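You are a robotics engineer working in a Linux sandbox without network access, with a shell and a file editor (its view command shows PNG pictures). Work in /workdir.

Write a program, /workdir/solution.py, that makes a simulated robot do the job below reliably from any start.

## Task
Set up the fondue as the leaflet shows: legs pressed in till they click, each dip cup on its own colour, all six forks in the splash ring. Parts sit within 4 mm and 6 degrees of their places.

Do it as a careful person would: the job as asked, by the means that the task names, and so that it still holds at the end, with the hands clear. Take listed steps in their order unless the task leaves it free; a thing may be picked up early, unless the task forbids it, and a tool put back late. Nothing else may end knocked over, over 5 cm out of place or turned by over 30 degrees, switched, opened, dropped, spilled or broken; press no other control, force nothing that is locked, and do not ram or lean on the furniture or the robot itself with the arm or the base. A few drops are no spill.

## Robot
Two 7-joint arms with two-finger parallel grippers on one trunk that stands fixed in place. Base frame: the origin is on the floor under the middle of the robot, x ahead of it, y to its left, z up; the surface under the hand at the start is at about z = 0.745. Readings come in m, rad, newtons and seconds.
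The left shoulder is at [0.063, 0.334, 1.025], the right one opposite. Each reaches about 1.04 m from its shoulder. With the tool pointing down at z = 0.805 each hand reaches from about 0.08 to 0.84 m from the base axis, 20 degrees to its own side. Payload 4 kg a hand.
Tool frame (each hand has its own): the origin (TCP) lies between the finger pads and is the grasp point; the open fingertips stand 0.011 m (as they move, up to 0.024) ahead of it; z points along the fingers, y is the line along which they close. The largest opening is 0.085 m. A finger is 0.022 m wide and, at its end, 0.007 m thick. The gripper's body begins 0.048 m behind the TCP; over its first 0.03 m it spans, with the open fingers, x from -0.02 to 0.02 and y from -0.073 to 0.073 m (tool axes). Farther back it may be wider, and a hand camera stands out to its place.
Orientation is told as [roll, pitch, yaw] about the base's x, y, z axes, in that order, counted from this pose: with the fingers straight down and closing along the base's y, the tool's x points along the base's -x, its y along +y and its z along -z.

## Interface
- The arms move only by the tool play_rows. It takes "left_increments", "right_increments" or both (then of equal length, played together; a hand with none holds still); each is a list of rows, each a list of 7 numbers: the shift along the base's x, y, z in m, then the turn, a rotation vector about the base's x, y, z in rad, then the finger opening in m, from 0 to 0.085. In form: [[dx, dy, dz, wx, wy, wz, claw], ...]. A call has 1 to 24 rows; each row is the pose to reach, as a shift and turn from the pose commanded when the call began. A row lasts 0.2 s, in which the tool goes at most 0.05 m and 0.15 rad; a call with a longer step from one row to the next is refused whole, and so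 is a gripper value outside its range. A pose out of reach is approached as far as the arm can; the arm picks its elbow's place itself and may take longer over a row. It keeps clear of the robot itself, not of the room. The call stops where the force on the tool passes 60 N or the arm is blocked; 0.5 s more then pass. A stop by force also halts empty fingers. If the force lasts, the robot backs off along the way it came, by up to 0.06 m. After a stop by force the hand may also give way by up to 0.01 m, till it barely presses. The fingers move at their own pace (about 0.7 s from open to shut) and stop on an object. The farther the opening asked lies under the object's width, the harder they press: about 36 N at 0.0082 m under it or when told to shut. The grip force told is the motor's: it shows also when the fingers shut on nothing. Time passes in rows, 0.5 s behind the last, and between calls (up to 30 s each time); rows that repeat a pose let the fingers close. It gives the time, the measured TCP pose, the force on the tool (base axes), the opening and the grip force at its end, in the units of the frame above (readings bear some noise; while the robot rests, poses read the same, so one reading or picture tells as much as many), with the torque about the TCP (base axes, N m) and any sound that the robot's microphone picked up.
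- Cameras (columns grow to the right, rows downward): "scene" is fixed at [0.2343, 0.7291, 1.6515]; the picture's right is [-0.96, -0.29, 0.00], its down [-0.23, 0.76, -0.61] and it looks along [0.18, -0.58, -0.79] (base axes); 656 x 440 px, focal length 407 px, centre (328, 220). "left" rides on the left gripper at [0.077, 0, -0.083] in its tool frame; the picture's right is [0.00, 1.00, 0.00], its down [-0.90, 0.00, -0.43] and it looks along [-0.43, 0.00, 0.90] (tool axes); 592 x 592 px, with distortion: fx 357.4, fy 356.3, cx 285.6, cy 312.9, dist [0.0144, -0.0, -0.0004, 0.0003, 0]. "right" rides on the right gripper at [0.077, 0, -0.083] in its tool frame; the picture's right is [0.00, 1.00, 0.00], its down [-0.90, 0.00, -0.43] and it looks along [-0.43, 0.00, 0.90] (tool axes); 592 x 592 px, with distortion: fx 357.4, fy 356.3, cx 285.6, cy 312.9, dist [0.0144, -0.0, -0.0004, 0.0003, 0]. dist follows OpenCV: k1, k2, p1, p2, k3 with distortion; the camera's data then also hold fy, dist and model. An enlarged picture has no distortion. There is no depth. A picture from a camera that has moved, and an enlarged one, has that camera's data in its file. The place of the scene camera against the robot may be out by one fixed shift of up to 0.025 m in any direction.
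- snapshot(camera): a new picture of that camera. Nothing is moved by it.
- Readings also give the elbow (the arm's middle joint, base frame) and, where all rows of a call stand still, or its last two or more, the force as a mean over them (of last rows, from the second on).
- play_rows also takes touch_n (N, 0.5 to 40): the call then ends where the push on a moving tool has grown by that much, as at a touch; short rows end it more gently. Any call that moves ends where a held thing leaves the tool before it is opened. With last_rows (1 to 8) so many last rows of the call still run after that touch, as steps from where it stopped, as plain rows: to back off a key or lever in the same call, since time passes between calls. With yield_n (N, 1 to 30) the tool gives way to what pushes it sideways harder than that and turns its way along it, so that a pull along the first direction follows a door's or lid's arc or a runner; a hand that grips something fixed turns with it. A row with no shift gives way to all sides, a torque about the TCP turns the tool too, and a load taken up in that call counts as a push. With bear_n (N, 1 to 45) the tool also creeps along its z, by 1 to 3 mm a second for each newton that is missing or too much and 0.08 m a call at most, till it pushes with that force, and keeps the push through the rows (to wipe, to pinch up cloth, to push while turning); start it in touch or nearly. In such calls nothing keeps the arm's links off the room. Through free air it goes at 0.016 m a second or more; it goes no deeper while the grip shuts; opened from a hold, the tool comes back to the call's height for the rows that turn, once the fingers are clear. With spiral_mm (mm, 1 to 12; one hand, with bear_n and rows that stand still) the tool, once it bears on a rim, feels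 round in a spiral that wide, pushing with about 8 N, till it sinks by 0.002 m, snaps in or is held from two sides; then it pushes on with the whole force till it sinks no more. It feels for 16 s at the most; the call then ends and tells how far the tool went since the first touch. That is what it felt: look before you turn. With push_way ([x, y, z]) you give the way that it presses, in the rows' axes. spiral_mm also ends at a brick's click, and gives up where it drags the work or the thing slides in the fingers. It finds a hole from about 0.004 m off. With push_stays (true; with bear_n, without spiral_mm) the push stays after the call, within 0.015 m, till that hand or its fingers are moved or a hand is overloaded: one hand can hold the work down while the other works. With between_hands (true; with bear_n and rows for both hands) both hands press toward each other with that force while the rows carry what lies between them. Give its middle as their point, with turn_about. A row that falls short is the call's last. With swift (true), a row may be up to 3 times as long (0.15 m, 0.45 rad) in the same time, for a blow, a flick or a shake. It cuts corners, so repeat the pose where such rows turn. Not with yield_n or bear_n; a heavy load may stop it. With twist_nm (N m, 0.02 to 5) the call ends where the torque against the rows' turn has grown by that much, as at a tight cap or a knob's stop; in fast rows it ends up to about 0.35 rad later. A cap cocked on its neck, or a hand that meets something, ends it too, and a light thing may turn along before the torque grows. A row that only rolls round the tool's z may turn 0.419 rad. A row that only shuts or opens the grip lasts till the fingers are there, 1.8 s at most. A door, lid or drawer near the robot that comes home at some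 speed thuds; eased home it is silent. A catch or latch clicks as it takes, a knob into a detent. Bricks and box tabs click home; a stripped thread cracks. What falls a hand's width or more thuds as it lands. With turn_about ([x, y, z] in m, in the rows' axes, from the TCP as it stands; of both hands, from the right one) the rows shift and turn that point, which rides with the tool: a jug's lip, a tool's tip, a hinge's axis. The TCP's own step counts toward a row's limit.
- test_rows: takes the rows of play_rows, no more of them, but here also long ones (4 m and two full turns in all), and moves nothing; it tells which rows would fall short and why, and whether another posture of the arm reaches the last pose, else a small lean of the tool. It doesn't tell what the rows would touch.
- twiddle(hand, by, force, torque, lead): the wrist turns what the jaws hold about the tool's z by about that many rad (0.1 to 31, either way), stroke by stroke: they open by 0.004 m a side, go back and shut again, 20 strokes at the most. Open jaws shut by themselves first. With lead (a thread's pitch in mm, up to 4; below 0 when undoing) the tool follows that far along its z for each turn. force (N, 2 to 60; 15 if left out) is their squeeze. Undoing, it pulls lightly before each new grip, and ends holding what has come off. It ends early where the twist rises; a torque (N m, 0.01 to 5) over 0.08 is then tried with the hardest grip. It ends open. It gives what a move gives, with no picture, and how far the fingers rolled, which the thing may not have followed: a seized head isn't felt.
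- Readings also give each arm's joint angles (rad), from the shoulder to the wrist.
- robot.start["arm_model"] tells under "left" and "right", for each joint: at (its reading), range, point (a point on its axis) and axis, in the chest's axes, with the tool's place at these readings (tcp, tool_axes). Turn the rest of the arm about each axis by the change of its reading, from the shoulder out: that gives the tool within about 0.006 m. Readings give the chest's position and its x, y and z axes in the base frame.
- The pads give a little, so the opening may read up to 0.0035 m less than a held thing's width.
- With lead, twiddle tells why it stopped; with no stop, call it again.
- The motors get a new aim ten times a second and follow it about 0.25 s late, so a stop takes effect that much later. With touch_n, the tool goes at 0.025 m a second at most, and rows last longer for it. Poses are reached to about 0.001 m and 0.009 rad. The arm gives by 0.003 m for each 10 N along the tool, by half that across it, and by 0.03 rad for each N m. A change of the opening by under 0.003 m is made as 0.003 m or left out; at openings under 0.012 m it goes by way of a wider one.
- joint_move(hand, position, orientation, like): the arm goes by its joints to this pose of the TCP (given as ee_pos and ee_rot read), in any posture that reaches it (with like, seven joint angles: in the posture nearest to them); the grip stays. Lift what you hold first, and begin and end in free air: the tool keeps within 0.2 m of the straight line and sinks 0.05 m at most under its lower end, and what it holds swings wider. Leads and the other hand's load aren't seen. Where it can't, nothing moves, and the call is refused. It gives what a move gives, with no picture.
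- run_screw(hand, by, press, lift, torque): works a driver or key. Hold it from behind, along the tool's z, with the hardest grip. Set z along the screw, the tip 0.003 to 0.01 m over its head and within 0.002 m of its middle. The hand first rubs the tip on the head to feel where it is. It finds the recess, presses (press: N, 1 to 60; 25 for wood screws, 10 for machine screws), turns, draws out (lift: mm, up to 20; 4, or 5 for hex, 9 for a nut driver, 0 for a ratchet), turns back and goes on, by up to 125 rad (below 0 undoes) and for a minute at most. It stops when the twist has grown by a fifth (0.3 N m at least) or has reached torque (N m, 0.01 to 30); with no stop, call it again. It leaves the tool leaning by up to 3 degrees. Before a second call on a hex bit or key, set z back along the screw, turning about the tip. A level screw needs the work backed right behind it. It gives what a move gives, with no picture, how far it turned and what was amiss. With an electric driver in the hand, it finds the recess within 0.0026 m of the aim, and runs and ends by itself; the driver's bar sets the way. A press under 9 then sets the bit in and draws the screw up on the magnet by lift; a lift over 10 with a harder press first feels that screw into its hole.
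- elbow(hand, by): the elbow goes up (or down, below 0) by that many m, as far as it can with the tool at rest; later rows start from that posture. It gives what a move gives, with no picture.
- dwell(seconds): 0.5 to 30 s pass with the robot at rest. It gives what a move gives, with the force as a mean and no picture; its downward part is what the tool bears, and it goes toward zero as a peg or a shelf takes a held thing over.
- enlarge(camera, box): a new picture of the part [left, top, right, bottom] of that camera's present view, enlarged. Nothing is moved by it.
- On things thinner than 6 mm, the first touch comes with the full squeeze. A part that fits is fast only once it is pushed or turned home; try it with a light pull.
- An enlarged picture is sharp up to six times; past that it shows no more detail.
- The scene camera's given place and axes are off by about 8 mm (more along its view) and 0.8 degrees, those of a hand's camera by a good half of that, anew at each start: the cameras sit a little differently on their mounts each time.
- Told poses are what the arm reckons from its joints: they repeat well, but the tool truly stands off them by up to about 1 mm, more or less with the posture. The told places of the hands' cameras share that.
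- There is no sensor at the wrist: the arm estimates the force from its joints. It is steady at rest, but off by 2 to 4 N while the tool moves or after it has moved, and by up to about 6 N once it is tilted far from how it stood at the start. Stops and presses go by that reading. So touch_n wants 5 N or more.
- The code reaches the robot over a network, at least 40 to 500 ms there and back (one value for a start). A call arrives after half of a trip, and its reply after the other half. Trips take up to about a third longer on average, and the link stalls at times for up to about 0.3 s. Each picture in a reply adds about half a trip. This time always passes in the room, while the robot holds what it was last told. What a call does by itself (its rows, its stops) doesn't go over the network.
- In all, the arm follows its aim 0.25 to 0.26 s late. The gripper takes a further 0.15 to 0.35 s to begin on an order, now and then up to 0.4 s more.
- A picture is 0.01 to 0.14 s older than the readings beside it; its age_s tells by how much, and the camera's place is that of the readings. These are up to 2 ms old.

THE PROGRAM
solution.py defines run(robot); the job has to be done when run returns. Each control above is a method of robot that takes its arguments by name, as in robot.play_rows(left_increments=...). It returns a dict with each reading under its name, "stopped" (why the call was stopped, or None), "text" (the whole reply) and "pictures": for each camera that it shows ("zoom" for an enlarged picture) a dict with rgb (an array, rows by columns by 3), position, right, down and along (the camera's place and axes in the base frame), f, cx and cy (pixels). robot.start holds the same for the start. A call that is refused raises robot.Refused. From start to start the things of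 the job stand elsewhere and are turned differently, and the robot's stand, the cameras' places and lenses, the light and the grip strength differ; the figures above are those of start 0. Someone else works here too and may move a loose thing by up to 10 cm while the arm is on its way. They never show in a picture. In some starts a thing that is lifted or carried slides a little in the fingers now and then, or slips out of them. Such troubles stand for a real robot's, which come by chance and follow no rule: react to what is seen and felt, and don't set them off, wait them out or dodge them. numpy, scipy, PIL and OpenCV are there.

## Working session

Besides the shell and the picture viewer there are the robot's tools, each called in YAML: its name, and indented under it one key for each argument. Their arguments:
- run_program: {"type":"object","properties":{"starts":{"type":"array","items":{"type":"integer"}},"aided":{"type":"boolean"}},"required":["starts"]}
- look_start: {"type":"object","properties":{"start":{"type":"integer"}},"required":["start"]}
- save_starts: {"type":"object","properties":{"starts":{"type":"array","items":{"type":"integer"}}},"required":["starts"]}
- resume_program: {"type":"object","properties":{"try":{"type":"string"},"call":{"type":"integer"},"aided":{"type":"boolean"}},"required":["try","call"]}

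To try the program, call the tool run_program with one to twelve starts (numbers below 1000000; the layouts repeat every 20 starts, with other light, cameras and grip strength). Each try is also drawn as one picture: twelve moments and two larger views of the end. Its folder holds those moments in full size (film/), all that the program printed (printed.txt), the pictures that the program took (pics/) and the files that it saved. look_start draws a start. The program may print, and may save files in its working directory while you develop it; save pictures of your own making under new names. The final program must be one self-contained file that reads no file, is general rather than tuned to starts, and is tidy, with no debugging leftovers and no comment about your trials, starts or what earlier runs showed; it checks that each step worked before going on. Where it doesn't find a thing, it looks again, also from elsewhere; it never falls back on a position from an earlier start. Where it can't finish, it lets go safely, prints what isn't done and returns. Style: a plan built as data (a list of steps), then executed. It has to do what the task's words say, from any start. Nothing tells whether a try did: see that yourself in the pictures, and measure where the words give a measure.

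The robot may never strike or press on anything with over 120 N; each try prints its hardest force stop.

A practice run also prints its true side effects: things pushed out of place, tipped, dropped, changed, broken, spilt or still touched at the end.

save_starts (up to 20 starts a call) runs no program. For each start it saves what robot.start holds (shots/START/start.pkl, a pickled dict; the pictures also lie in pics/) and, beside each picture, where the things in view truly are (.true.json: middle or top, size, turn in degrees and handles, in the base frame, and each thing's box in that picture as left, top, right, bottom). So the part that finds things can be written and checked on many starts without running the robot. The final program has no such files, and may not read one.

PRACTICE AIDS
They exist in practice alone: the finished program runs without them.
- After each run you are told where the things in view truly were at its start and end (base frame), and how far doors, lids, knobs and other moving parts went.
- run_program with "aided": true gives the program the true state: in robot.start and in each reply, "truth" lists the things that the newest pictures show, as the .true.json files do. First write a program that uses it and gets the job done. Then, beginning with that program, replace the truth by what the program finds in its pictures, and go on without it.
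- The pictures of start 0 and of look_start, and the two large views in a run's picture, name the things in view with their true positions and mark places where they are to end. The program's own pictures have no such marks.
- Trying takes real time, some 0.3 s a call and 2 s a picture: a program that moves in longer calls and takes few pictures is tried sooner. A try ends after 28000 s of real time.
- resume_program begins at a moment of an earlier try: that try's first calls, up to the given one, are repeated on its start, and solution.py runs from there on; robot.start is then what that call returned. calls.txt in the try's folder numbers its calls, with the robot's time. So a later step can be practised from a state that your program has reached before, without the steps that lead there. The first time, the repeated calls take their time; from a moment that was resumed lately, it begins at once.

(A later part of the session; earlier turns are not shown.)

```bash
cd /workdir && cat dev/debug.py dev/det.py dev/build.sh; ls runs/013_start7 | head -30; ls runs/013_start7 | wc -l
```

```text
# ================================================================ development hooks
import pickle as _pk, time as _time, os as _os
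np.set_printoptions(suppress=True, precision=1, linewidth=250)
_LOG = []; _J = []; _N = [0]; _FITS = []; _CALLS = [0]
def _log(*a):
    if not _LOG: _LOG.append(open('log.txt', 'w', buffering=1))
    print(f"{_J[0].readings['time']:6.1f} c{_CALLS[0]}" if _J else '', *a, file=_LOG[0])
def _p(pose): return f"{pose[:3,3]*1e3} yaw {yaw_of(pose)/DEG:.1f} tilt {tilt_of(pose)/DEG:.1f}"
_KN = {v: k for k, v in list(globals().items()) if isinstance(v, Kind)}
class _Robot:
    def __init__(s, r): s._r = r; s.start = r.start; s.Refused = r.Refused
    def __getattr__(s, name):
        def f(**kw):
            _CALLS[0] += 1
            try: r = getattr(s._r, name)(**kw)
            except s._r.Refused as e: _log('   REFUSED', name, e); raise
            if name in ('snapshot', 'enlarge'): return r
            h = kw.get('hand') or ('left' if 'left_increments' in kw else 'right')
            extra = [l[:150] for l in r['text'].split('\n') if l and not l.startswith(('hardest', 'stops so', 'left_', 'right_', 'chest', 'time', 'left joints', 'right joints'))]
            opts = {k: v for k, v in kw.items() if k.endswith(('_n', '_mm'))}
            _log('     .', name[:5], h[0], opts or '', np.array(r[h + '_ee_pos']) * 1e3, 'F', r[h + '_contact_force'], 'w', round(r[h + '_gripper_width'] * 1e3, 1), 'q3', r[h + '_joint angles'][2], 'q7', r[h + '_joint angles'][6], extra or '')
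            return r
        return f
def _wrap(owner, name, after):
    f = owner[name] if isinstance(owner, dict) else getattr(owner, name)
    def g(*a, **k):
        _FITS.clear(); t = _time.process_time()
        r = f(*a, **k)
        after(r, _time.process_time() - t, *a, **k); _FITS.clear()
        return r
    if isinstance(owner, dict): owner[name] = g
    else: setattr(owner, name, g)
_fit = fit
def fit(views, shape, pose, *a, **k):
    r = _fit(views, shape, pose, *a, **k); _FITS.append((views, shape, *r)); return r
_view_of = Arm.view_of
def _vo(self, picture):
    v = _view_of(self, picture); _N[0] += 1; v.n = _N[0]
    _os.makedirs('v', exist_ok=True)
    _pk.dump((dict(picture, rgb=cv2.imencode('.jpg', picture['rgb'], [cv2.IMWRITE_JPEG_QUALITY, 97, cv2.IMWRITE_JPEG_SAMPLING_FACTOR, cv2.IMWRITE_JPEG_SAMPLING_FACTOR_444])[1]), v.tool, self.mount, self.width), open(f'v{v.n:03d}.pkl', 'wb'))
    return v
Arm.view_of = _vo
def _draw(tag, fits):
    ims = {}
    for views, shape, pose, sup in fits:
        for v in views[:2]:
            if v.n not in ims:
                im = np.clip(255 * (np.clip(v.image, 0, 255) / 255) ** .7, 0, 255); im[v.clear < 1] *= (1, .88, 1.); ims[v.n] = np.ascontiguousarray(im.astype(np.uint8)[:, :, ::-1])
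            U = v.project(shape.outline(carry(inverse(pose), v.camera[:3, 3]))[0][0], pose)
            for u in U[v.shows(U)]: cv2.circle(ims[v.n], tuple((u * 16).astype(int)), 16, (0, 255, 0), -1, cv2.LINE_AA, 4)
    for n, im in ims.items(): cv2.imwrite(f'o{n:03d}_{tag}.jpg', im[::-1, ::-1])
    return list(ims)
def _sup(): return ' '.join(f'{f[3]:.2f}' for f in _FITS)
_locate = locate; _QUIET = [0]
def locate(views, kind, pose, span, twist=0.0):
    r = _locate(views, kind, pose, span, twist)
    if len(views) == 1 and span > 3.5 * MM and not _QUIET[0]:
        _log('   locate', _KN[kind], 'sure %.2f' % r[1], 'd', (r[0][:3, 3] - pose[:3, 3]) * 1e3, 'dyaw %.1f' % (wrap(yaw_of(r[0]) - yaw_of(pose)) / DEG), _p(r[0]), _draw('loc', _FITS[-1:]))
    return r
_wrap(globals(), 'calibrate', lambda r, t, *a: _log('cal', _p(r[1]), [1e3 * x for x in difference(inverse(CAMERA) @ r[0], np.eye(4))], _sup()))
_wrap(globals(), 'find_leaflet', lambda r, t, *a: _log('leaflet', _p(r), _sup(), '%.1fs' % t))
_wrap(Job, 'find_missing', lambda r, t, s, v: _log('STOCK %.1fs' % t, v[0].n, v[-1].n, *[f"{_KN[x.kind][:3]}{x.colour[:1]}({x.pose[0,3]*1e3:.0f},{x.pose[1,3]*1e3:.0f})" for x in s.room.loose]))
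_wrap(Job, 'choose', lambda r, t, s, step: _log('STEP', step.name, '%.1fs' % t, _p(r[0].pose), np.round(r[1]), r[2].name, 'lean %.0f' % (-np.arcsin(r[3][2, 0]) / DEG)))
_ml = Job.measure_load
def _measure_load(s, arm, view):
    _FITS.clear(); before = s.load.pose; r = _ml(s, arm, view); d = s.load.pose @ inverse(before)
    c = np.array([0, 0, fingertip(arm.width) - np.ptp(s.load.kind.grip) / 2 * MM])
    _log('   load', _sup(), 'slid', (carry(d, c) - c) * 1e3, 'turned deg', difference(d, np.eye(4))[1] / DEG, 'foot', (s.load.pose[:3, 3] - before[:3, 3]) * 1e3, _draw('load', _FITS))
    return r
Job.measure_load = _measure_load
_wrap(Job, 'measure_host', lambda r, t, s, step, view: _log('   host', _sup(), _p(s.room.placed[step.host].pose), _draw('host', _FITS) if step.kind is FORK else ''))
_lg = Job.let_go
def _let_go(s, arm, *a):
    _log('   let go at', _p(arm.pose @ s.load.pose), 'level %.1f' % (((arm.pose @ s.load.pose)[2, 3] - TABLE) * 1e3)); return _lg(s, arm, *a)
Job.let_go = _let_go
_in = Job.measure
def _measure(s, views, thing):
    _QUIET[0] = 1; _FITS.clear(); before = thing.pose; r = _in(s, views, thing); _QUIET[0] = 0; k = thing.kind
    st = [t for t in PLAN if t.sort == thing.sort and t.host in s.room.placed]
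    seat = min((s.room.seat(st[0], p) for p in st[0].spots), key=lambda p: gap(p, thing.pose)) if st else None
    near = seat is not None and gap(seat, thing.pose) < .02
    if near or not r or len(views) == 1:
        ref = seat if near else before
        _log('   inspect' if len(views) == 1 else '     review', _KN[k], thing.colour, r, _sup(), 'off', carry(thing.pose - ref, (0, 0, k.top / 2)) * 1e3, 'dyaw %.1f' % (wrap(yaw_of(thing.pose) - yaw_of(ref), 2 * np.pi / k.folds) / DEG) if k.folds else '', 'tilt %.1f' % (tilt_of(thing.pose) / DEG), _draw('insp', _FITS[-1:]) if len(views) == 1 else '')
    _FITS.clear()
    return r
Job.measure = _measure
_ji = Job.__init__
def _init(s, robot): _ji(s, robot); _J[:] = [s]
Job.__init__ = _init
_print = print
def print(*a, **k):
    if 'file' not in k: _log('PRINT', *a)
    _print(*a, **k)
_run = run
def run(robot):
    try: _run(_Robot(robot))
    except Exception:
        import traceback; _log(traceback.format_exc()); raise
    import resource; _log('peak MB', resource.getrusage(resource.RUSAGE_SELF).ru_maxrss // 1000, 'cpu', round(_time.process_time()))
import pickle,time,json,sys,glob
for f in('p1_base','p2_parts','p3_see','p4_arm','p5_find'): exec(open(f'dev/{f}.py').read())
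np.set_printoptions(suppress=True,precision=2,linewidth=200)
def truth(s):
    T={}
    for f in glob.glob(f'shots/{s%20}/pics/*.true.json'):
        for t in json.load(open(f))['things']: T[t['name'],tuple(t['centre'])]=t
    return list(T.values())
def views_of(f):
    d=pickle.load(open(f,'rb'))
    return [View(p,t,d[a]['mount'],.085) for a in d for p,t in d[a]['views']],d['left']['board']
KN={'burner':BURNER,'reg':REGULATOR,'leg':LEG,'cup':CUP,'ring':POT_RING,'pot':POT,'splash':SPLASH_RING,'fork':FORK}
def near(T,p):
    t=min(T,key=lambda t:np.hypot(*(np.array(t['centre'][:2])-p[:2,3]))); return t['name'][:12],round(1e3*np.hypot(*(np.array(t['centre'][:2])-p[:2,3]))),t['yaw']
def lv(run,n):
    p,tool,mount,w=pickle.load(open(f'runs/{run}/v{n:03d}.pkl','rb')); p['rgb']=cv2.imdecode(p['rgb'],1); v=View(p,tool,mount,w); v.n=n; return v
def first(run): return [lv(run,n) for n in (*range(8,14),*range(20,26))]
def up(x,y,z,yaw=0): return upright(x*MM,y*MM,z*MM,yaw*DEG)
def pic(v,items=(),crop=None,size=592,gain=.65):
    """crop: world points to frame"""
    im=np.clip(255*(np.clip(v.image,0,255)/255)**gain,0,255); im[v.clear<1]*=(1,.88,1.); im=np.ascontiguousarray(im.astype(np.uint8)[:,:,::-1])
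    lo,k=np.zeros(2),size/v.size[0]
    if crop is not None:
        U=v.project(crop); s=np.ptp(U,axis=0).max()+30; lo=(U.max(0)+U.min(0))/2-s/2; k=size/s
    im=cv2.warpAffine(im,np.array([[k,0,-k*lo[0]],[0,k,-k*lo[1]]]),(size,size),flags=cv2.INTER_CUBIC)
    for i,(s,p) in enumerate(items):
        U=v.project(s.outline(carry(inverse(p),v.camera[:3,3]))[0][0],p)
        for u in (U[v.shows(U)]-lo)*k: cv2.circle(im,tuple((u*16).astype(int)),14,[(0,255,0),(255,0,255),(255,255,0)][i%3],-1,cv2.LINE_AA,4)
    return im
def save(ims,cols=3,size=592,out='/tmp/a.png'):
    import sheet; sheet.sheet(ims,out,cols,1,1,size)
#!/bin/bash
# build.sh [final]
cd /workdir
cat dev/p[1-9]_*.py > solution.py
[ "$1" = final ] || cat dev/debug.py >> solution.py
python3 -c "exec(open('solution.py').read())"
calls.txt
film
film.png
log.txt
o026_loc.jpg
o027_load.jpg
o028_insp.jpg
o029_loc.jpg
o030_load.jpg
o031_insp.jpg
o032_loc.jpg
o033_load.jpg
o034_load.jpg
o035_insp.jpg
o036_loc.jpg
o037_load.jpg
o038_load.jpg
o039_insp.jpg
o040_loc.jpg
o041_load.jpg
o042_load.jpg
o043_insp.jpg
o044_loc.jpg
o045_load.jpg
o046_insp.jpg
o047_loc.jpg
o048_load.jpg
o049_insp.jpg
o050_loc.jpg
o059_loc.jpg
253
```

```bash
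cd /workdir && grep -v '^     \. ' runs/013_start7/log.txt | cut -c1-220 | sed -n 1,400p | awk '/STEP pot ring/{f=1} f' | head -120
```

```text
 425.1 c211 STEP pot ring 0.1s [365.5 316.7 746.1] yaw -20.5 tilt 0.4 [0 0] left lean -0
 425.1 c212      . play_ r  [436.7  66.9 881.2] F [-0.2, -0.5, -0.8] w 72.8 q3 -0.037 q7 1.464 
 426.7 c213      . joint r  [ 329.7 -489.8 1139.9] F [-0.5, -1.5, -1.7] w 72.8 q3 0.117 q7 2.751 
 431.3 c214      . play_ l  [ 329.6  390.  1140. ] F [3.9, 0.3, 0.9] w 28.0 q3 0.084 q7 2.737 
 433.1 c215      . joint l  [419.1 301.7 860.5] F [0.0, 0.0, -1.1] w 28.0 q3 -0.03 q7 1.765 
 436.8 c216      . play_ l  [419.1 301.5 822.6] F [-0.9, -1.5, 1.5] w 28.0 q3 -0.031 q7 1.758 
 437.8 c217    locate POT_RING sure 0.68 d [-0.6 -0.5 -0. ] dyaw -0.1 [364.9 316.2 746.1] yaw -20.6 tilt 0.4 [65]
 437.8 c218      . play_ l {'touch_n': 7} [419.2 301.2 772.6] F [1.0, -1.5, 0.5] w 28.0 q3 -0.03 q7 1.745 
 441.2 c219      . play_ l  [419.1 301.2 772.8] F [1.0, -0.5, 0.4] w 8.8 q3 -0.03 q7 1.745 
 443.0 c220      . play_ l  [419.1 301.  833.2] F [0.9, 0.1, -0.6] w 8.8 q3 -0.052 q7 1.744 
 444.6 c221      . play_ l  [418.5 301.4 893.2] F [2.1, -0.5, -0.4] w 8.8 q3 -0.07 q7 1.751 
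 445.8 c222      . joint l  [ 481.2 -114.7  890.7] F [1.5, -1.0, 1.1] w 8.8 q3 0.005 q7 2.307 
 449.2 c223      . play_ l  [ 481.4 -114.9  886.1] F [2.3, -0.5, 1.8] w 8.8 q3 0.003 q7 2.306 
 450.2 c224    load 0.78 0.78 slid [-0.3 -0.2  1. ] turned deg [ 0.2 -0.3 -1. ] foot [ 0.7 -0.2  1.2] [66]
 450.2 c224    host  [479.6 -58.3 745. ] yaw -93.6 tilt 0.0 
 450.2 c225      . play_ l  [ 481.  -114.3  870.2] F [1.7, 0.9, -0.5] w 8.8 q3 -0.007 q7 2.325 
 451.9 c226      . play_ l {'touch_n': 7} [ 482.2 -114.7  849.1] F [2.9, 0.1, 0.6] w 8.8 q3 -0.01 q7 2.32 ["stopped in row 10 (left hand): the force on the tool changed by as much as was asked; the commanded pose now lie
 455.0 c226    let go at [480.9 -58.5 821.7] yaw -93.5 tilt 0.1 level 76.7
 455.0 c227      . play_ l  [ 480.7 -114.1  849.1] F [1.9, -0.6, 1.1] w 28.4 q3 -0.01 q7 2.318 
 456.4 c228      . play_ l  [ 480.4 -114.   899. ] F [0.9, 0.6, -0.3] w 28.4 q3 -0.021 q7 2.314 
 457.7 c229    inspect POT_RING  True 0.71 0.72 off [ 1.9 -0.2  0.1] dyaw 0.0 tilt 0.2 [67]
 457.7 c229 STEP pot 0.1s [ 372.3 -339.1  745. ] yaw -92.4 tilt 1.3 [0 0] right lean -0
 457.7 c230      . joint l  [ 329.2  389.9 1140. ] F [1.0, 0.0, 2.1] w 28.4 q3 0.028 q7 2.74 
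 461.9 c231      . play_ r  [ 330.1 -489.6 1139.7] F [-0.9, -1.0, -1.8] w 24.8 q3 0.117 q7 2.751 
 463.6 c232      . joint r  [ 390.5 -276.8  894.4] F [-1.1, -0.4, -1.4] w 24.8 q3 -0.016 q7 2.677 
 467.0 c233    locate POT sure 0.57 d [ 0.6 -0.2 -0. ] dyaw -0.4 [ 372.9 -339.3  745. ] yaw -92.8 tilt 1.3 [68]
 467.0 c234      . play_ r {'touch_n': 7} [ 390.5 -277.1  822.8] F [0.3, -0.5, 0.0] w 24.8 q3 0.005 q7 2.683 
 471.3 c235      . play_ r  [ 391.3 -277.4  822.7] F [1.5, -0.8, 0.4] w 4.8 q3 0.005 q7 2.683 
 473.2 c236      . play_ r  [ 390.8 -277.2  928. ] F [-0.8, -0.1, -4.9] w 4.8 q3 -0.019 q7 2.688 
 475.2 c237      . play_ r  [ 390.9 -276.9 1043.6] F [-0.8, -0.3, -5.4] w 4.8 q3 -0.028 q7 2.672 
 476.9 c238      . joint r  [ 480.3    7.5 1041.7] F [0.1, -0.8, -4.6] w 4.8 q3 -0.059 q7 2.473 
 479.6 c239      . play_ r  [479.6   6.8 935.8] F [-1.2, 0.6, -5.7] w 4.8 q3 -0.058 q7 2.468 
 481.1 c240    load 0.47 0.65 slid [ 1.8 -0.3  2. ] turned deg [-0.4  1.2 -0. ] foot [3.2 0.1 2.4] [69]
 481.1 c240    host 1.00 0.32 [481.9 -59.3 821.8] yaw -93.5 tilt 0.2 
 481.1 c241      . play_ r  [482.1   6.6 921.1] F [0.2, -0.1, -4.6] w 4.8 q3 -0.054 q7 2.457 
 482.8 c242      . play_ r {'touch_n': 7} [481.8   7.1 904.7] F [-0.7, -1.0, -2.3] w 4.8 q3 -0.054 q7 2.442 ["stopped in row 8 (right hand): the force on the tool changed by as much as was asked; the commanded pose now l
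 485.4 c242    let go at [481.6 -59.  825.9] yaw -73.6 tilt 0.3 level 80.9
 485.4 c243      . play_ r  [481.9   7.1 904.8] F [-0.5, -1.1, 0.2] w 24.8 q3 -0.054 q7 2.442 
 486.8 c244      . play_ r  [482.4   6.1 976.6] F [-0.6, -1.2, -0.9] w 24.8 q3 -0.073 q7 2.445 
 488.4 c245    inspect POT  False 0.70 0.78 off [-0.3  0.4 -0.1] dyaw -0.0 tilt 0.3 [70]
 488.4 c245 PRINT pot: the part does not sit right
 488.4 c246      . play_ r  [482.3   6.2 976.9] F [0.1, -1.2, -0.6] w 85.2 q3 -0.073 q7 2.445 
 490.6 c247      . joint r  [ 455.1  -92.  1080.3] F [0.7, -0.7, -0.3] w 85.2 q3 0.003 q7 1.944 
 493.1 c249      . joint r  [ 647.1  -98.8 1059.9] F [-1.6, 0.1, -1.0] w 85.2 q3 0.003 q7 1.944 
 496.7 c251      . joint r  [ 685.7 -310.6 1070.3] F [-1.1, -1.2, -1.1] w 85.2 q3 0.028 q7 1.955 
 499.7 c253      . joint r  [ 495.1 -341.8 1100.2] F [-0.7, -0.7, -0.8] w 85.2 q3 0.0 q7 1.946 
 504.1 c255      . joint r  [ 330.  -489.4 1139.9] F [-1.4, -0.1, -1.5] w 85.2 q3 0.143 q7 2.745 
 507.8 c256      . play_ l  [ 329.7  390.  1139.9] F [0.2, 0.8, 0.3] w 85.2 q3 0.028 q7 2.738 
 509.6 c257      . joint l  [ 455.6  -26.5 1079.4] F [1.3, 0.4, 0.4] w 85.2 q3 0.017 q7 1.948 
 513.0 c259      . joint l  [ 605.     8.8 1059.6] F [2.7, -1.9, 0.6] w 85.2 q3 0.049 q7 1.957 
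 516.0 c261      . joint l  [ 675.9  197.7 1070. ] F [1.4, -0.5, 0.3] w 85.2 q3 -0.009 q7 1.946 
 518.1 c263      . joint l  [ 495.3  223.2 1099.6] F [0.8, 1.0, -0.4] w 85.2 q3 -0.063 q7 1.925 
 521.9 c264      review POT  True 0.58 0.61 off [-3.2  1.5 -0. ] dyaw -1.0 tilt 1.0 
 521.9 c264      review BURNER  None  off [-0.6 -0.5 -0.1]  tilt 0.7 
 521.9 c264      review REGULATOR  None  off [ 0.6 -0.7  0.6] dyaw 0.2 tilt 0.8 
 521.9 c264      review CUP white True 0.80 0.80 off [-3.7 -0.5  0.1]  tilt 0.3 
 521.9 c264 PRINT white dip cup: it has left its seat
 521.9 c264      review CUP blue True 0.72 0.73 off [ 0.1  0.1 -0.4]  tilt 0.6 
 521.9 c264      review CUP yellow True 0.52 0.52 off [-0.8  0.3 -1. ]  tilt 0.2 
 521.9 c264      review CUP green True 0.79 0.78 off [-0.2 -0.1 -0.7]  tilt 0.6 
 521.9 c264      review POT_RING  True 0.52 0.52 off [-0.2  0.6 -0.7] dyaw -0.1 tilt 0.7 
 521.9 c264 STOCK 0.0s 71 78 FOR(542,-338) FOR(493,-342) FOR(500,-431) FOR(549,-427) FOR(546,-382) FOR(496,-386) SPL(638,342) CUPw(522,-184)
 521.9 c264 PRINT white dip cup: no grasp reaches the part
 521.9 c265      . joint l  [ 458.2   67.7 1080.2] F [0.3, -0.5, 1.2] w 85.2 q3 -0.054 q7 2.723 
 528.2 c267      . joint l  [ 640.8   80.9 1060.6] F [2.0, 1.7, 1.1] w 85.2 q3 -0.016 q7 2.742 
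 531.8 c269      . joint l  [ 688.3  289.9 1070.6] F [1.9, -1.5, 1.5] w 85.2 q3 0.002 q7 2.745 
 534.0 c271      . joint l  [ 498.6  318.4 1100. ] F [1.9, -2.6, -0.3] w 85.2 q3 -0.045 q7 2.731 
 537.8 c273      . joint l  [ 329.6  389.7 1139.8] F [2.4, -1.5, 3.2] w 85.2 q3 0.049 q7 2.74 
 540.3 c274      . joint r  [ 458.6 -186.2 1079.9] F [-0.7, -0.7, -1.1] w 85.2 q3 -0.056 q7 2.733 
 543.1 c276      . joint r  [ 668.2 -186.7 1060.3] F [-1.4, -0.7, 0.1] w 85.2 q3 -0.024 q7 2.738 
 546.9 c278      . joint r  [ 688.4 -405.8 1070.1] F [-1.4, -0.7, -0.5] w 85.2 q3 0.0 q7 2.742 
 549.3 c280      . joint r  [ 498.9 -436.4 1100.1] F [0.1, 0.6, -1.1] w 85.2 q3 -0.024 q7 2.744 
 553.1 c281      review CUP white True 0.97 0.97 off [-2.8 -0.9  0.3]  tilt 0.8 
 553.1 c281      review BURNER  None  off [-0.6 -0.5 -0.1]  tilt 0.7 
 553.1 c281      review REGULATOR  None  off [ 0.6 -0.7  0.6] dyaw 0.2 tilt 0.8 
 553.1 c281      review CUP blue True 0.84 0.84 off [-0.   0.  -0.2]  tilt 0.6 
 553.1 c281      review CUP yellow True 0.70 0.71 off [-3.6  0.3 -0.6]  tilt 0.4 
 553.1 c281 PRINT yellow dip cup: it has left its seat
 553.1 c281      review CUP green True 0.82 0.80 off [-0.6 -0.2 -0.3]  tilt 0.7 
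 553.1 c281      review POT_RING  None  off [-0.2  0.6 -0.7] dyaw -0.1 tilt 0.7 
 553.1 c281      review POT  True 0.55 0.56 off [-0.9  0.8  0.2] dyaw -1.0 tilt 1.0 
 553.1 c281 STOCK 0.0s 79 86 FOR(543,-338) FOR(493,-342) FOR(500,-431) FOR(550,-427) FOR(546,-383) FOR(497,-386) SPL(638,342) CUPy(422,-177)
 553.1 c281 STEP yellow dip cup 0.1s [ 421.6 -177.2  752.4] yaw -18.6 tilt 0.4 [122 -50] left lean -0
 553.1 c282      . joint r  [ 330.2 -489.6 1139.9] F [-0.2, -0.5, -0.6] w 85.2 q3 0.091 q7 2.749 
 558.4 c283      . play_ l  [ 329.9  390.  1139.8] F [1.0, -1.7, 1.7] w 73.2 q3 0.051 q7 2.742 
 559.8 c284      . joint l  [ 422.  -178.   955.8] F [1.8, -1.8, 1.2] w 73.2 q3 -0.005 q7 1.468 
 564.5 c285      . play_ l  [ 422.5 -177.7  853.8] F [1.8, -0.6, 0.8] w 73.2 q3 -0.021 q7 1.461 
 565.8 c286    locate CUP sure 0.93 d [2.  0.1 0. ] dyaw -0.0 [ 423.7 -177.1  752.4] yaw -18.6 tilt 0.4 [87]
 565.8 c287      . play_ l  [ 424.2 -177.9  833.9] F [1.3, -0.8, 1.5] w 73.2 q3 -0.023 q7 1.463 
 567.2 c288      . play_ l {'touch_n': 7} [ 424.  -177.4  797.4] F [0.0, -2.0, 1.2] w 73.2 q3 -0.028 q7 1.459 
 569.6 c289      . play_ l  [ 424.1 -177.4  797.8] F [0.0, -2.1, 1.2] w 53.6 q3 -0.028 q7 1.459 
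 571.5 c290      . play_ l  [ 423.4 -177.5  857.8] F [0.9, 1.6, -0.7] w 53.6 q3 -0.009 q7 1.468 
 573.0 c291      . play_ l  [ 423.9 -176.9  910.9] F [0.3, -1.4, 0.2] w 53.6 q3 -0.017 q7 1.466 
 574.2 c292      . joint l  [ 425.5 -177.7  911. ] F [1.6, -0.2, 1.4] w 53.6 q3 -0.017 q7 1.468 
 575.3 c293      . play_ l  [ 425.9 -178.   836.4] F [0.0, -0.9, 0.4] w 53.6 q3 -0.028 q7 1.461 
 576.4 c294    load 0.96 0.96 slid [ 0.3  0.3 -0.4] turned deg [ 0.4 -0.4  0. ] foot [ 0.1  0.1 -0.4] [88]
 576.4 c294    host 0.73 [482.1 -60.9 745. ] yaw -93.6 tilt 0.0 
 576.4 c295      . play_ l  [ 424.9 -179.9  818.7] F [1.5, 0.8, -0.8] w 53.6 q3 -0.035 q7 1.463 
 578.1 c296      . play_ l {'touch_n': 7} [ 425.6 -179.9  810.5] F [1.2, 1.2, 1.3] w 53.6 q3 -0.037 q7 1.463 ["stopped in row 6 (left hand): the force on the tool changed by as much as was asked; the commanded pose now l
 580.1 c297      . play_ l  [ 424.9 -179.9  835.9] F [0.9, 0.0, 0.0] w 53.6 q3 -0.042 q7 1.461 
 581.3 c298    load 0.99 0.99 slid [ 0.  -0.   0.1] turned deg [0.1 0.6 0. ] foot [ 0.4 -0.1  0.1] [89]
 581.3 c298    host 0.80 [482.4 -61.1 745. ] yaw -93.6 tilt 0.0 
 581.3 c299      . play_ l  [ 425.  -179.8  819.3] F [1.2, -0.4, 1.0] w 53.6 q3 -0.035 q7 1.449 
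 583.0 c300      . play_ l {'touch_n': 7} [ 425.8 -179.7  810.3] F [2.4, 1.8, 0.4] w 53.6 q3 -0.037 q7 1.449 ["stopped in row 6 (left hand): the force on the tool changed by as much as was asked; the commanded pose now l
 585.0 c301      . play_ l  [ 425.6 -179.7  836. ] F [1.5, -1.8, -0.2] w 53.6 q3 -0.042 q7 1.447 
 586.2 c302    load 0.97 0.97 slid [ 0.  0. -0.] turned deg [-0.   0.1  0. ] foot [ 0.1  0.  -0. ] [90]
 586.2 c302    host 0.93 [482.3 -59.3 745. ] yaw -93.6 tilt 0.0 
 586.2 c303      . play_ l  [ 424.4 -178.1  819.5] F [1.5, -1.3, -0.2] w 53.6 q3 -0.044 q7 1.445 
 587.8 c304      . play_ l {'touch_n': 7} [ 424.7 -178.2  797.8] F [1.0, -0.3, 0.4] w 53.6 q3 -0.047 q7 1.442 ["stopped in row 10 (left hand): the force on the tool changed by as much as was asked; the commanded pose now
 590.8 c304    let go at [ 424.1 -178.1  752.8] yaw -18.6 tilt 0.2 level 7.8
 590.8 c305      . play_ l  [ 424.7 -178.2  797.8] F [1.0, -0.4, 0.1] w 73.6 q3 -0.047 q7 1.442 
 592.2 c306      . play_ l  [ 424.8 -178.3  852.6] F [1.1, -1.4, -1.0] w 73.2 q3 -0.058 q7 1.44 
 593.6 c307    inspect CUP yellow True 0.96 0.98 off [-0.1 -0.7  0.2]  tilt 0.3 [91]
 593.6 c307 STEP splash ring 0.0s [637.8 341.8 745.9] yaw -11.3 tilt 0.1 [0 0] left lean -0
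 593.6 c308      . play_ l  [ 425.1 -178.2  960. ] F [0.7, 1.4, 1.3] w 73.2 q3 -0.072 q7 1.443 
 595.6 c309      . play_ l  [ 425.1 -178.2  959.7] F [0.6, 1.4, 1.2] w 77.6 q3 -0.072 q7 1.443 
 597.1 c310      . joint l  [637.8 342.3 959. ] F [1.0, 0.8, 0.5] w 77.2 q3 0.026 q7 1.283 
 600.6 c311      . play_ l  [638.6 342.  829.2] F [-1.5, -0.3, 1.6] w 77.6 q3 0.012 q7 1.279 
 602.2 c312    locate SPLASH_RING sure 0.85 d [-0.  -0.6 -0. ] dyaw -0.1 [637.8 341.2 745.9] yaw -11.4 tilt 0.1 [92]
 602.2 c313      . play_ l {'touch_n': 7} [637.6 341.4 777.6] F [0.2, -0.6, 0.9] w 77.2 q3 0.007 q7 1.276 
```

```bash
cd /workdir && cat > dev/lg.sh <<'EOF'
#!/bin/bash
# lg.sh run_start [from regexp] [n lines] : log without call lines
awk -v pat="${2:-.}" '$0 ~ pat {f=1} f' runs/$1/log.txt | grep -v ' c[0-9]* *\. ' | cut -c1-170 | head -${3:-60}
EOF
chmod +x dev/lg.sh; dev/lg.sh 013_start7 'STEP splash' 200 | grep -v -e ' load ' -e 'locate' | cut -c1-130 | head -90; grep -h PRINT runs/013_start7/log.txt | tail -30 | cut -c1-100
```

```text
 593.6 c307 STEP splash ring 0.0s [637.8 341.8 745.9] yaw -11.3 tilt 0.1 [0 0] left lean -0
 614.7 c319    host 0.21 [481.9 -57.7 826.2] yaw -74.6 tilt 1.0 
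 619.0 c321    let go at [482.3 -57.9 904.3] yaw -33.6 tilt 0.1 level 159.3
 621.7 c324    inspect SPLASH_RING  True 0.83 0.83 off [ 1.3 -0.7 -0.3] dyaw -0.1 tilt 0.1 [94]
 621.7 c324 STEP fork 1 0.3s [ 493.2 -341.6  757.2] yaw -0.0 tilt 0.2 [-23.  40.] right lean 10
 646.5 c336    host 0.99 0.76 [481.4 -58.2 904.4] yaw -33.6 tilt 0.1 [96]
 653.3 c338    let go at [485.  -10.4 842.3] yaw 41.4 tilt 0.5 level 97.3
 656.6 c341    inspect FORK  True 0.86 0.93 off [ 0.2  0.3 -1.6]  tilt 0.7 [98]
 656.6 c341 STEP fork 2 0.3s [ 543.  -337.7  757.3] yaw 0.0 tilt 0.2 [-46.   0.] right lean -0
 674.5 c352    host 0.97 0.77 [480.6 -58.  904.4] yaw -33.7 tilt 0.1 [100]
 681.6 c354    let go at [443.4 -31.9 843.2] yaw 56.3 tilt 0.3 level 98.2
 684.8 c357    inspect FORK  True 0.81 0.81 off [-0.3 -0.7 -0.9]  tilt 0.1 [102]
 684.8 c357 STEP fork 3 0.2s [ 496.6 -386.4  757.3] yaw 0.0 tilt 0.2 [23. 40.] right lean 10
 701.3 c367    host 1.00 0.76 [481.8 -58.6 904.4] yaw -33.7 tilt 0.1 [104]
 708.4 c369    let go at [523.7 -37.3 842.4] yaw 26.2 tilt 0.2 level 97.4
 711.3 c372    inspect FORK  True 0.87 0.91 off [-0.  -0.4 -1.7]  tilt 0.9 [106]
 711.3 c372 STEP fork 4 0.2s [ 546.5 -382.6  757.2] yaw 0.0 tilt 0.2 [-23. -40.] right lean -0
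 728.1 c382    host 1.00 0.78 [481.1 -58.3 904.4] yaw -33.7 tilt 0.1 [108]
 735.1 c384    let go at [440.1 -77.2 843.1] yaw -3.8 tilt 0.4 level 98.1
 738.0 c387    inspect FORK  True 0.91 0.92 off [-1.4 -0.9 -1.2]  tilt 0.3 [110]
 738.0 c387 STEP fork 5 0.1s [ 500.  -431.4  757. ] yaw 0.0 tilt 0.2 [46.  0.] right lean -0
 754.7 c397    host 0.99 0.87 [480.4 -59.  904.4] yaw -33.4 tilt 0.1 [112]
 761.8 c399    let go at [520.  -84.1 842.4] yaw 41.7 tilt 0.2 level 97.4
 764.7 c402    inspect FORK  True 0.91 0.93 off [-1.6 -1.  -1.6]  tilt 0.3 [114]
 764.7 c402 STEP fork 6 0.1s [ 549.8 -427.2  757.3] yaw 0.0 tilt 0.2 [ 23. -40.] right lean -0
 783.3 c412    host 1.00 0.91 [480.1 -58.8 904.4] yaw -33.4 tilt 0.1 [116]
 790.4 c414    let go at [ 477.6 -104.1  843.8] yaw -33.4 tilt 0.1 level 98.8
 793.5 c417    inspect FORK  True 0.92 0.91 off [-1.9  1.  -0.2]  tilt 0.2 [118]
 831.1 c436      review BURNER  None  off [-0.6 -0.5 -0.1]  tilt 0.7 
 831.1 c436      review REGULATOR  None  off [ 0.6 -0.7  0.6] dyaw 0.2 tilt 0.8 
 831.1 c436      review CUP white True 0.83 0.82 off [-3.5 -0.7 -0.1]  tilt 0.1 
 831.1 c436 PRINT white dip cup: it has left its seat
 831.1 c436      review CUP blue True 0.74 0.72 off [ 0.2  0.1 -0.5]  tilt 0.4 
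 831.1 c436      review CUP yellow True 0.79 0.81 off [-3.2 -0.6 -0.5]  tilt 0.2 
 831.1 c436      review CUP green True 0.76 0.77 off [-0.1 -0.1 -0.9]  tilt 0.7 
 831.1 c436      review POT_RING  False 0.48 0.46 off [-0.2  0.6 -0.7] dyaw -0.1 tilt 0.7 
 831.1 c436      review POT  True 0.72 0.71 off [-1.4  0.5 -0.2] dyaw -1.4 tilt 1.1 
 831.1 c436      review SPLASH_RING  True 0.55 0.56 off [ 0.1 -0.3 -0.8] dyaw -9.9 tilt 0.8 
 831.1 c436      review FORK  True 0.67 0.79 off [-6.6  1.  -0.6]  tilt 0.2 
 831.1 c436 PRINT fork 1: it has left its seat
 831.1 c436      review FORK  True 0.61 0.70 off [-6.4 -5.4 -2. ]  tilt 0.2 
 831.1 c436 PRINT fork 2: it has left its seat
 831.1 c436      review FORK  True 0.38 0.44 off [-5.1  5.9 -1.5]  tilt 0.9 
 831.1 c436 PRINT fork 3: it has left its seat
 831.1 c436      review FORK  True 0.65 0.65 off [ 2.1 -6.2 -1.6]  tilt 0.4 
 831.1 c436 PRINT fork 4: it has left its seat
 831.1 c436      review FORK  True 0.56 0.59 off [ 3.4  4.8 -1.5]  tilt 0.4 
 831.1 c436 PRINT fork 5: it has left its seat
 831.1 c436      review FORK  True 0.82 0.93 off [ 3.2 -1.  -0.8]  tilt 0.0 
 831.1 c436 STOCK 0.0s 119 126 CUPw(522,-185) FOR(486,-13) FOR(442,-32) FOR(520,-39) FOR(441,-78) FOR(520,-85)
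 831.1 c436 STEP white dip cup 0.1s [ 522.  -184.7  752.9] yaw 11.4 tilt 0.1 [122  50] right lean 30
 862.1 c449    host 0.82 [478.4 -57.9 745. ] yaw -93.5 tilt 0.0 
 867.0 c453    host 0.92 [478.2 -57.8 745. ] yaw -93.5 tilt 0.0 
 871.9 c457    host 0.89 [478.2 -57.9 745. ] yaw -93.5 tilt 0.0 
 895.1 c460    let go at [ 505.4 -177.1  749.7] yaw 12.7 tilt 1.0 level 4.7
 898.0 c463    inspect CUP white False 0.15 0.18 off [-15.3   5.3  -3.3]  tilt 1.0 [131]
 898.0 c463 PRINT white dip cup: the part does not sit right
 937.5 c482      review FORK  True 0.60 0.59 off [-0.4  0.9  0.1]  tilt 0.1 
 937.5 c482      review FORK  True 0.52 0.53 off [-1.  -0.9 -2.1]  tilt 0.2 
 937.5 c482      review FORK  True 0.66 0.70 off [-0.6  1.4 -2.2]  tilt 1.2 
 937.5 c482      review FORK  False 0.34 0.31 off [ 5.  -6.4 -1.6]  tilt 0.4 
 937.5 c482      review FORK  True 0.76 0.77 off [ 2.8  1.4 -1.3]  tilt 0.2 
 937.5 c482      review CUP white False 0.29 0.28 off [-17.2   6.3  -3.3]  tilt 1.0 
 937.5 c482      review BURNER  None  off [-0.6 -0.5 -0.1]  tilt 0.7 
 937.5 c482      review REGULATOR  None  off [ 0.6 -0.7  0.6] dyaw 0.2 tilt 0.8 
 937.5 c482      review CUP blue True 0.88 0.88 off [ 2.8 -0.4 -0.4]  tilt 0.4 
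 937.5 c482      review CUP yellow True 0.70 0.70 off [-0.6 -0.9 -0.5]  tilt 0.5 
 937.5 c482      review CUP green True 0.78 0.79 off [ 2.7 -0.6 -0.3]  tilt 0.3 
 937.5 c482      review POT_RING  None  off [-0.2  0.6 -0.7] dyaw -0.1 tilt 0.7 
 937.5 c482      review POT  False 0.23 0.30 off [-1.4  0.5 -0.2] dyaw -1.4 tilt 1.1 
 937.5 c482      review SPLASH_RING  False 0.49 0.47 off [ 0.1 -0.3 -0.8] dyaw -9.9 tilt 0.8 
 937.5 c482      review FORK  True 0.51 0.64 off [ 3.1  0.5 -2.8]  tilt 0.4 
 937.5 c482 PRINT fork 6: it has left its seat
 937.5 c482 STOCK 3.2s 132 139 FOR(472,-102) FOR(829,74) CUPw(526,-184)
 937.5 c482 STEP white dip cup 0.1s [ 525.8 -184.2  745. ] yaw -0.0 tilt 0.0 [122  50] right lean 30
 960.4 c487 PRINT white dip cup: the part is not where it was
 999.8 c506      review FORK  True 0.68 0.80 off [ 0.4  0.8 -1.8]  tilt 0.6 
 999.8 c506      review FORK  False 0.27 0.33 off [0. 0. 0.]  tilt 0.0 
 999.8 c506      review BURNER  None  off [-0.6 -0.5 -0.1]  tilt 0.7 
 999.8 c506      review REGULATOR  None  off [ 0.6 -0.7  0.6] dyaw 0.2 tilt 0.8 
 999.8 c506      review CUP blue True 0.89 0.90 off [ 2.9 -0.  -0.1]  tilt 0.6 
 999.8 c506      review CUP yellow True 0.81 0.81 off [-0.4 -0.9 -0.2]  tilt 0.5 
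 999.8 c506      review CUP green True 0.79 0.79 off [ 2.6 -0.5 -0.3]  tilt 0.4 
 999.8 c506      review POT_RING  None  off [-0.2  0.6 -0.7] dyaw -0.1 tilt 0.7 
 999.8 c506      review POT  False 0.17 0.23 off [-1.4  0.5 -0.2] dyaw -1.4 tilt 1.1 
 999.8 c506      review SPLASH_RING  True 0.43 0.45 off [ 3.   0.7 -1. ] dyaw -8.4 tilt 1.3 
 999.8 c506      review FORK  True 0.48 0.61 off [ 0.4  0.1 -0.4]  tilt 0.2 
 999.8 c506      review FORK  True 0.61 0.58 off [-1.6  1.3 -2.3]  tilt 0.1 
 999.8 c506      review FORK  True 0.38 0.62 off [ 0.  -0.4 -0.5]  tilt 0.2 
 999.8 c506      review FORK  True 0.59 0.72 off [-3.4 -1.  -0.6]  tilt 0.1 
 304.7 c156 PRINT yellow dip cup: the fingers did not close on the part
 488.4 c245 PRINT pot: the part does not sit right
 521.9 c264 PRINT white dip cup: it has left its seat
 521.9 c264 PRINT white dip cup: no grasp reaches the part
 553.1 c281 PRINT yellow dip cup: it has left its seat
 831.1 c436 PRINT white dip cup: it has left its seat
 831.1 c436 PRINT fork 1: it has left its seat
 831.1 c436 PRINT fork 2: it has left its seat
 831.1 c436 PRINT fork 3: it has left its seat
 831.1 c436 PRINT fork 4: it has left its seat
 831.1 c436 PRINT fork 5: it has left its seat
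 898.0 c463 PRINT white dip cup: the part does not sit right
 937.5 c482 PRINT fork 6: it has left its seat
 960.4 c487 PRINT white dip cup: the part is not where it was
 999.8 c506 PRINT fork 4: it has left its seat
 999.8 c506 PRINT white dip cup: no grasp reaches the part
1033.4 c523 PRINT fork 1: it has left its seat
1033.4 c523 PRINT fork 2: it has left its seat
1033.4 c523 PRINT white dip cup: the part was not found
1067.3 c540 PRINT yellow dip cup: it has left its seat
1067.3 c540 PRINT fork 3: it has left its seat
1067.3 c540 PRINT fork 4: it has left its seat
1067.3 c540 PRINT Stopped: gave up on the white dip cup
1074.5 c541 PRINT Not done: white dip cup, yellow dip cup, fork 1, fork 2, fork 3, fork 4, fork 5, f
```

```bash
cd /workdir && for s in 0 2 8; do echo "== $s"; grep -n -B7 -m1 'not in the fingers' runs/013_start$s/log.txt | cut -c1-200; done; echo; for r in runs/01[02]_*; do grep -H PRINT $r/log.txt | grep -v 'set up' | head -5| cut -c1-140; done
```

```text
== 0
170- 257.7 c160      . play_ l  [583.3  52.6 845.5] F [-1.2, 0.8, -0.1] w 73.7 q3 -0.019 q7 1.597 
171- 258.5 c161    locate CUP sure 0.93 d [-0.2 -0.3  0. ] dyaw -0.0 [583.5  52.  745. ] yaw 0.0 tilt 0.0 [54]
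172- 258.5 c162      . play_ l {'touch_n': 7} [583.4  52.  790.5] F [-0.9, 0.1, 1.3] w 73.7 q3 -0.024 q7 1.59 
173- 261.7 c163      . play_ l  [583.3  52.  790.6] F [-0.8, 0.3, 0.9] w 52.1 q3 -0.024 q7 1.59 
174- 263.4 c164      . play_ l  [583.   52.3 850.4] F [-0.5, -0.8, -0.2] w 52.1 q3 -0.035 q7 1.587 
175- 264.8 c165      . play_ l  [583.   52.4 910.7] F [0.0, -1.1, -0.7] w 45.6 q3 -0.045 q7 1.585 
176- 265.8 c166      . joint l  [583.   52.3 910.6] F [0.4, -1.1, 0.8] w 0.0 q3 -0.045 q7 1.585 ['heard: thud', 'stopped (left hand): the held thing left the tool; the commanded pose is now the measur
177: 266.4 c166 PRINT yellow dip cup: the part is not in the fingers
== 2
331- 605.2 c299    inspect FORK  True 0.90 0.93 off [ 0.1  0.2 -1.7]  tilt 0.4 [85]
332- 605.2 c299 STEP fork 4 0.2s [ 555.2 -255.2  757.5] yaw 0.0 tilt 0.5 [-23. -40.] right lean -0
333- 605.2 c300      . joint r  [ 554.  -253.1  991.4] F [1.3, -1.7, -0.1] w 34.0 q3 -0.003 q7 2.459 
334- 609.8 c301    locate FORK sure 0.81 d [-0.4  0.1 -0. ] dyaw -0.0 [ 554.7 -255.1  757.5] yaw 0.0 tilt 0.5 [86]
335- 609.8 c302      . play_ r {'touch_n': 7} [ 554.1 -254.6  925.4] F [0.8, -1.0, 0.6] w 34.0 q3 0.014 q7 2.47 
336- 614.9 c303      . play_ r  [ 554.1 -254.5  925.4] F [0.8, -1.1, 0.7] w 13.7 q3 0.014 q7 2.468 
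337- 617.0 c304      . play_ r  [ 553.5 -254.5  998.4] F [0.3, -1.5, -0.3] w 0.0 q3 0.002 q7 2.464 ['stopped in row 4 (right hand): the held thing left the tool; the commanded pose is now the measured
338: 618.5 c304 PRINT fork 4: the part is not in the fingers
== 8
356- 557.0 c325 STEP fork 5 0.1s [ 544.2 -191.3  757.3] yaw 0.0 tilt 0.4 [ 23. -40.] right lean -0
357- 557.0 c326      . joint r  [ 543.5 -191.2 1028.4] F [-2.4, 0.4, 0.1] w 34.0 q3 -0.002 q7 0.248 
358- 561.0 c327      . play_ r  [ 542.9 -191.1  992.1] F [0.5, -0.4, 1.3] w 34.0 q3 -0.005 q7 0.246 
359- 561.8 c328    locate FORK sure 0.75 d [ 0.1  0.2 -0. ] dyaw -0.0 [ 544.3 -191.2  757.3] yaw 0.0 tilt 0.4 [91]
360- 561.8 c329      . play_ r {'touch_n': 7} [ 542.9 -189.9  923.9] F [-2.5, -0.1, 1.7] w 34.0 q3 -0.009 q7 0.243 
361- 565.4 c330      . play_ r  [ 543.1 -190.2  924.3] F [-1.7, -0.1, 1.4] w 13.6 q3 -0.009 q7 0.243 
362- 566.8 c331      . play_ r  [ 543.1 -190.8 1017. ] F [0.3, -0.8, 2.8] w 0.0 q3 -0.01 q7 0.244 ['stopped in row 5 (right hand): the held thing left the tool; the commanded pose is now the measured 
363: 568.2 c331 PRINT fork 5: the part is not in the fingers

runs/010_start0/log.txt: 382.4 c235 PRINT fork 1: the part does not sit right
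runs/010_start0/log.txt: 390.8 c238 PRINT fork 1: the part is not where it was
runs/010_start0/log.txt: 498.1 c276 PRINT fork 1: the part does not go into its seat
runs/010_start0/log.txt: 498.1 c276 PRINT Stopped: the part does not go into its seat
runs/010_start1/log.txt: 131.8 c56 PRINT flame regulator: the part is not in the fingers
runs/010_start1/log.txt: 332.4 c170 PRINT yellow dip cup: the part is not where it was
runs/010_start1/log.txt: 532.7 c280 PRINT fork 1: the part does not sit right
runs/010_start1/log.txt: 558.0 c294 PRINT fork 1: the part does not sit right
runs/010_start1/log.txt: 560.1 c296 PRINT fork 1: the part is not where it was
runs/010_start3/log.txt: 460.0 c247 PRINT fork 1: the part does not sit right
runs/010_start3/log.txt: 523.6 c279 PRINT fork 2: the part does not sit right
runs/010_start3/log.txt: 531.3 c282 PRINT fork 2: the part is not where it was
runs/010_start3/log.txt: 648.9 c320 PRINT fork 2: the part does not go into its seat
runs/010_start3/log.txt: 648.9 c320 PRINT Stopped: the part does not go into its seat
runs/010_start9/log.txt: 443.0 c211 PRINT splash ring: the part is not where it was
runs/010_start9/log.txt: 544.3 c262 PRINT fork 1: the part does not sit right
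runs/010_start9/log.txt: 555.0 c265 PRINT fork 1: the part is not where it was
runs/010_start9/log.txt: 588.0 c281 PRINT fork 1: the part does not sit right
runs/010_start9/log.txt: 624.6 c302 PRINT fork 1: the part is not where it was
runs/012_start0/log.txt: 109.5 c53 PRINT flame regulator: the part is not in the fingers
runs/012_start0/log.txt: 111.6 c56 PRINT flame regulator: the part is not where it was
runs/012_start0/log.txt: 402.3 c268 PRINT green dip cup: the board was not found again
runs/012_start0/log.txt: 402.3 c268 PRINT Stopped: the board was not found again
runs/012_start12/log.txt: 112.2 c53 PRINT flame regulator: the part is not in the fingers
runs/012_start12/log.txt: 114.5 c56 PRINT flame regulator: the part is not where it was
runs/012_start12/log.txt: 404.8 c250 PRINT yellow dip cup: the board was not found again
runs/012_start12/log.txt: 404.8 c250 PRINT Stopped: the board was not found again
runs/012_start2/log.txt: 366.4 c201 PRINT white dip cup: the board was not found again
runs/012_start2/log.txt: 366.4 c201 PRINT Stopped: the board was not found again
runs/012_start4/log.txt: 412.2 c245 PRINT green dip cup: the board was not found again
runs/012_start4/log.txt: 412.2 c245 PRINT Stopped: the board was not found again
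runs/012_start5/log.txt: 369.6 c239 PRINT green dip cup: the board was not found again
runs/012_start5/log.txt: 369.6 c239 PRINT Stopped: the board was not found again
runs/012_start6/log.txt: 360.5 c240 PRINT green dip cup: the board was not found again
runs/012_start6/log.txt: 360.5 c240 PRINT Stopped: the board was not found again
runs/012_start7/log.txt: 239.5 c115 PRINT white dip cup: the part is not where it was
runs/012_start7/log.txt: 423.0 c222 PRINT pot ring: the board was not found again
runs/012_start7/log.txt: 423.0 c222 PRINT Stopped: the board was not found again
runs/012_start8/log.txt: 104.4 c51 PRINT flame regulator: the part is not where it was
runs/012_start8/log.txt: 389.2 c260 PRINT green dip cup: the board was not found again
runs/012_start8/log.txt: 389.2 c260 PRINT Stopped: the board was not found again
```

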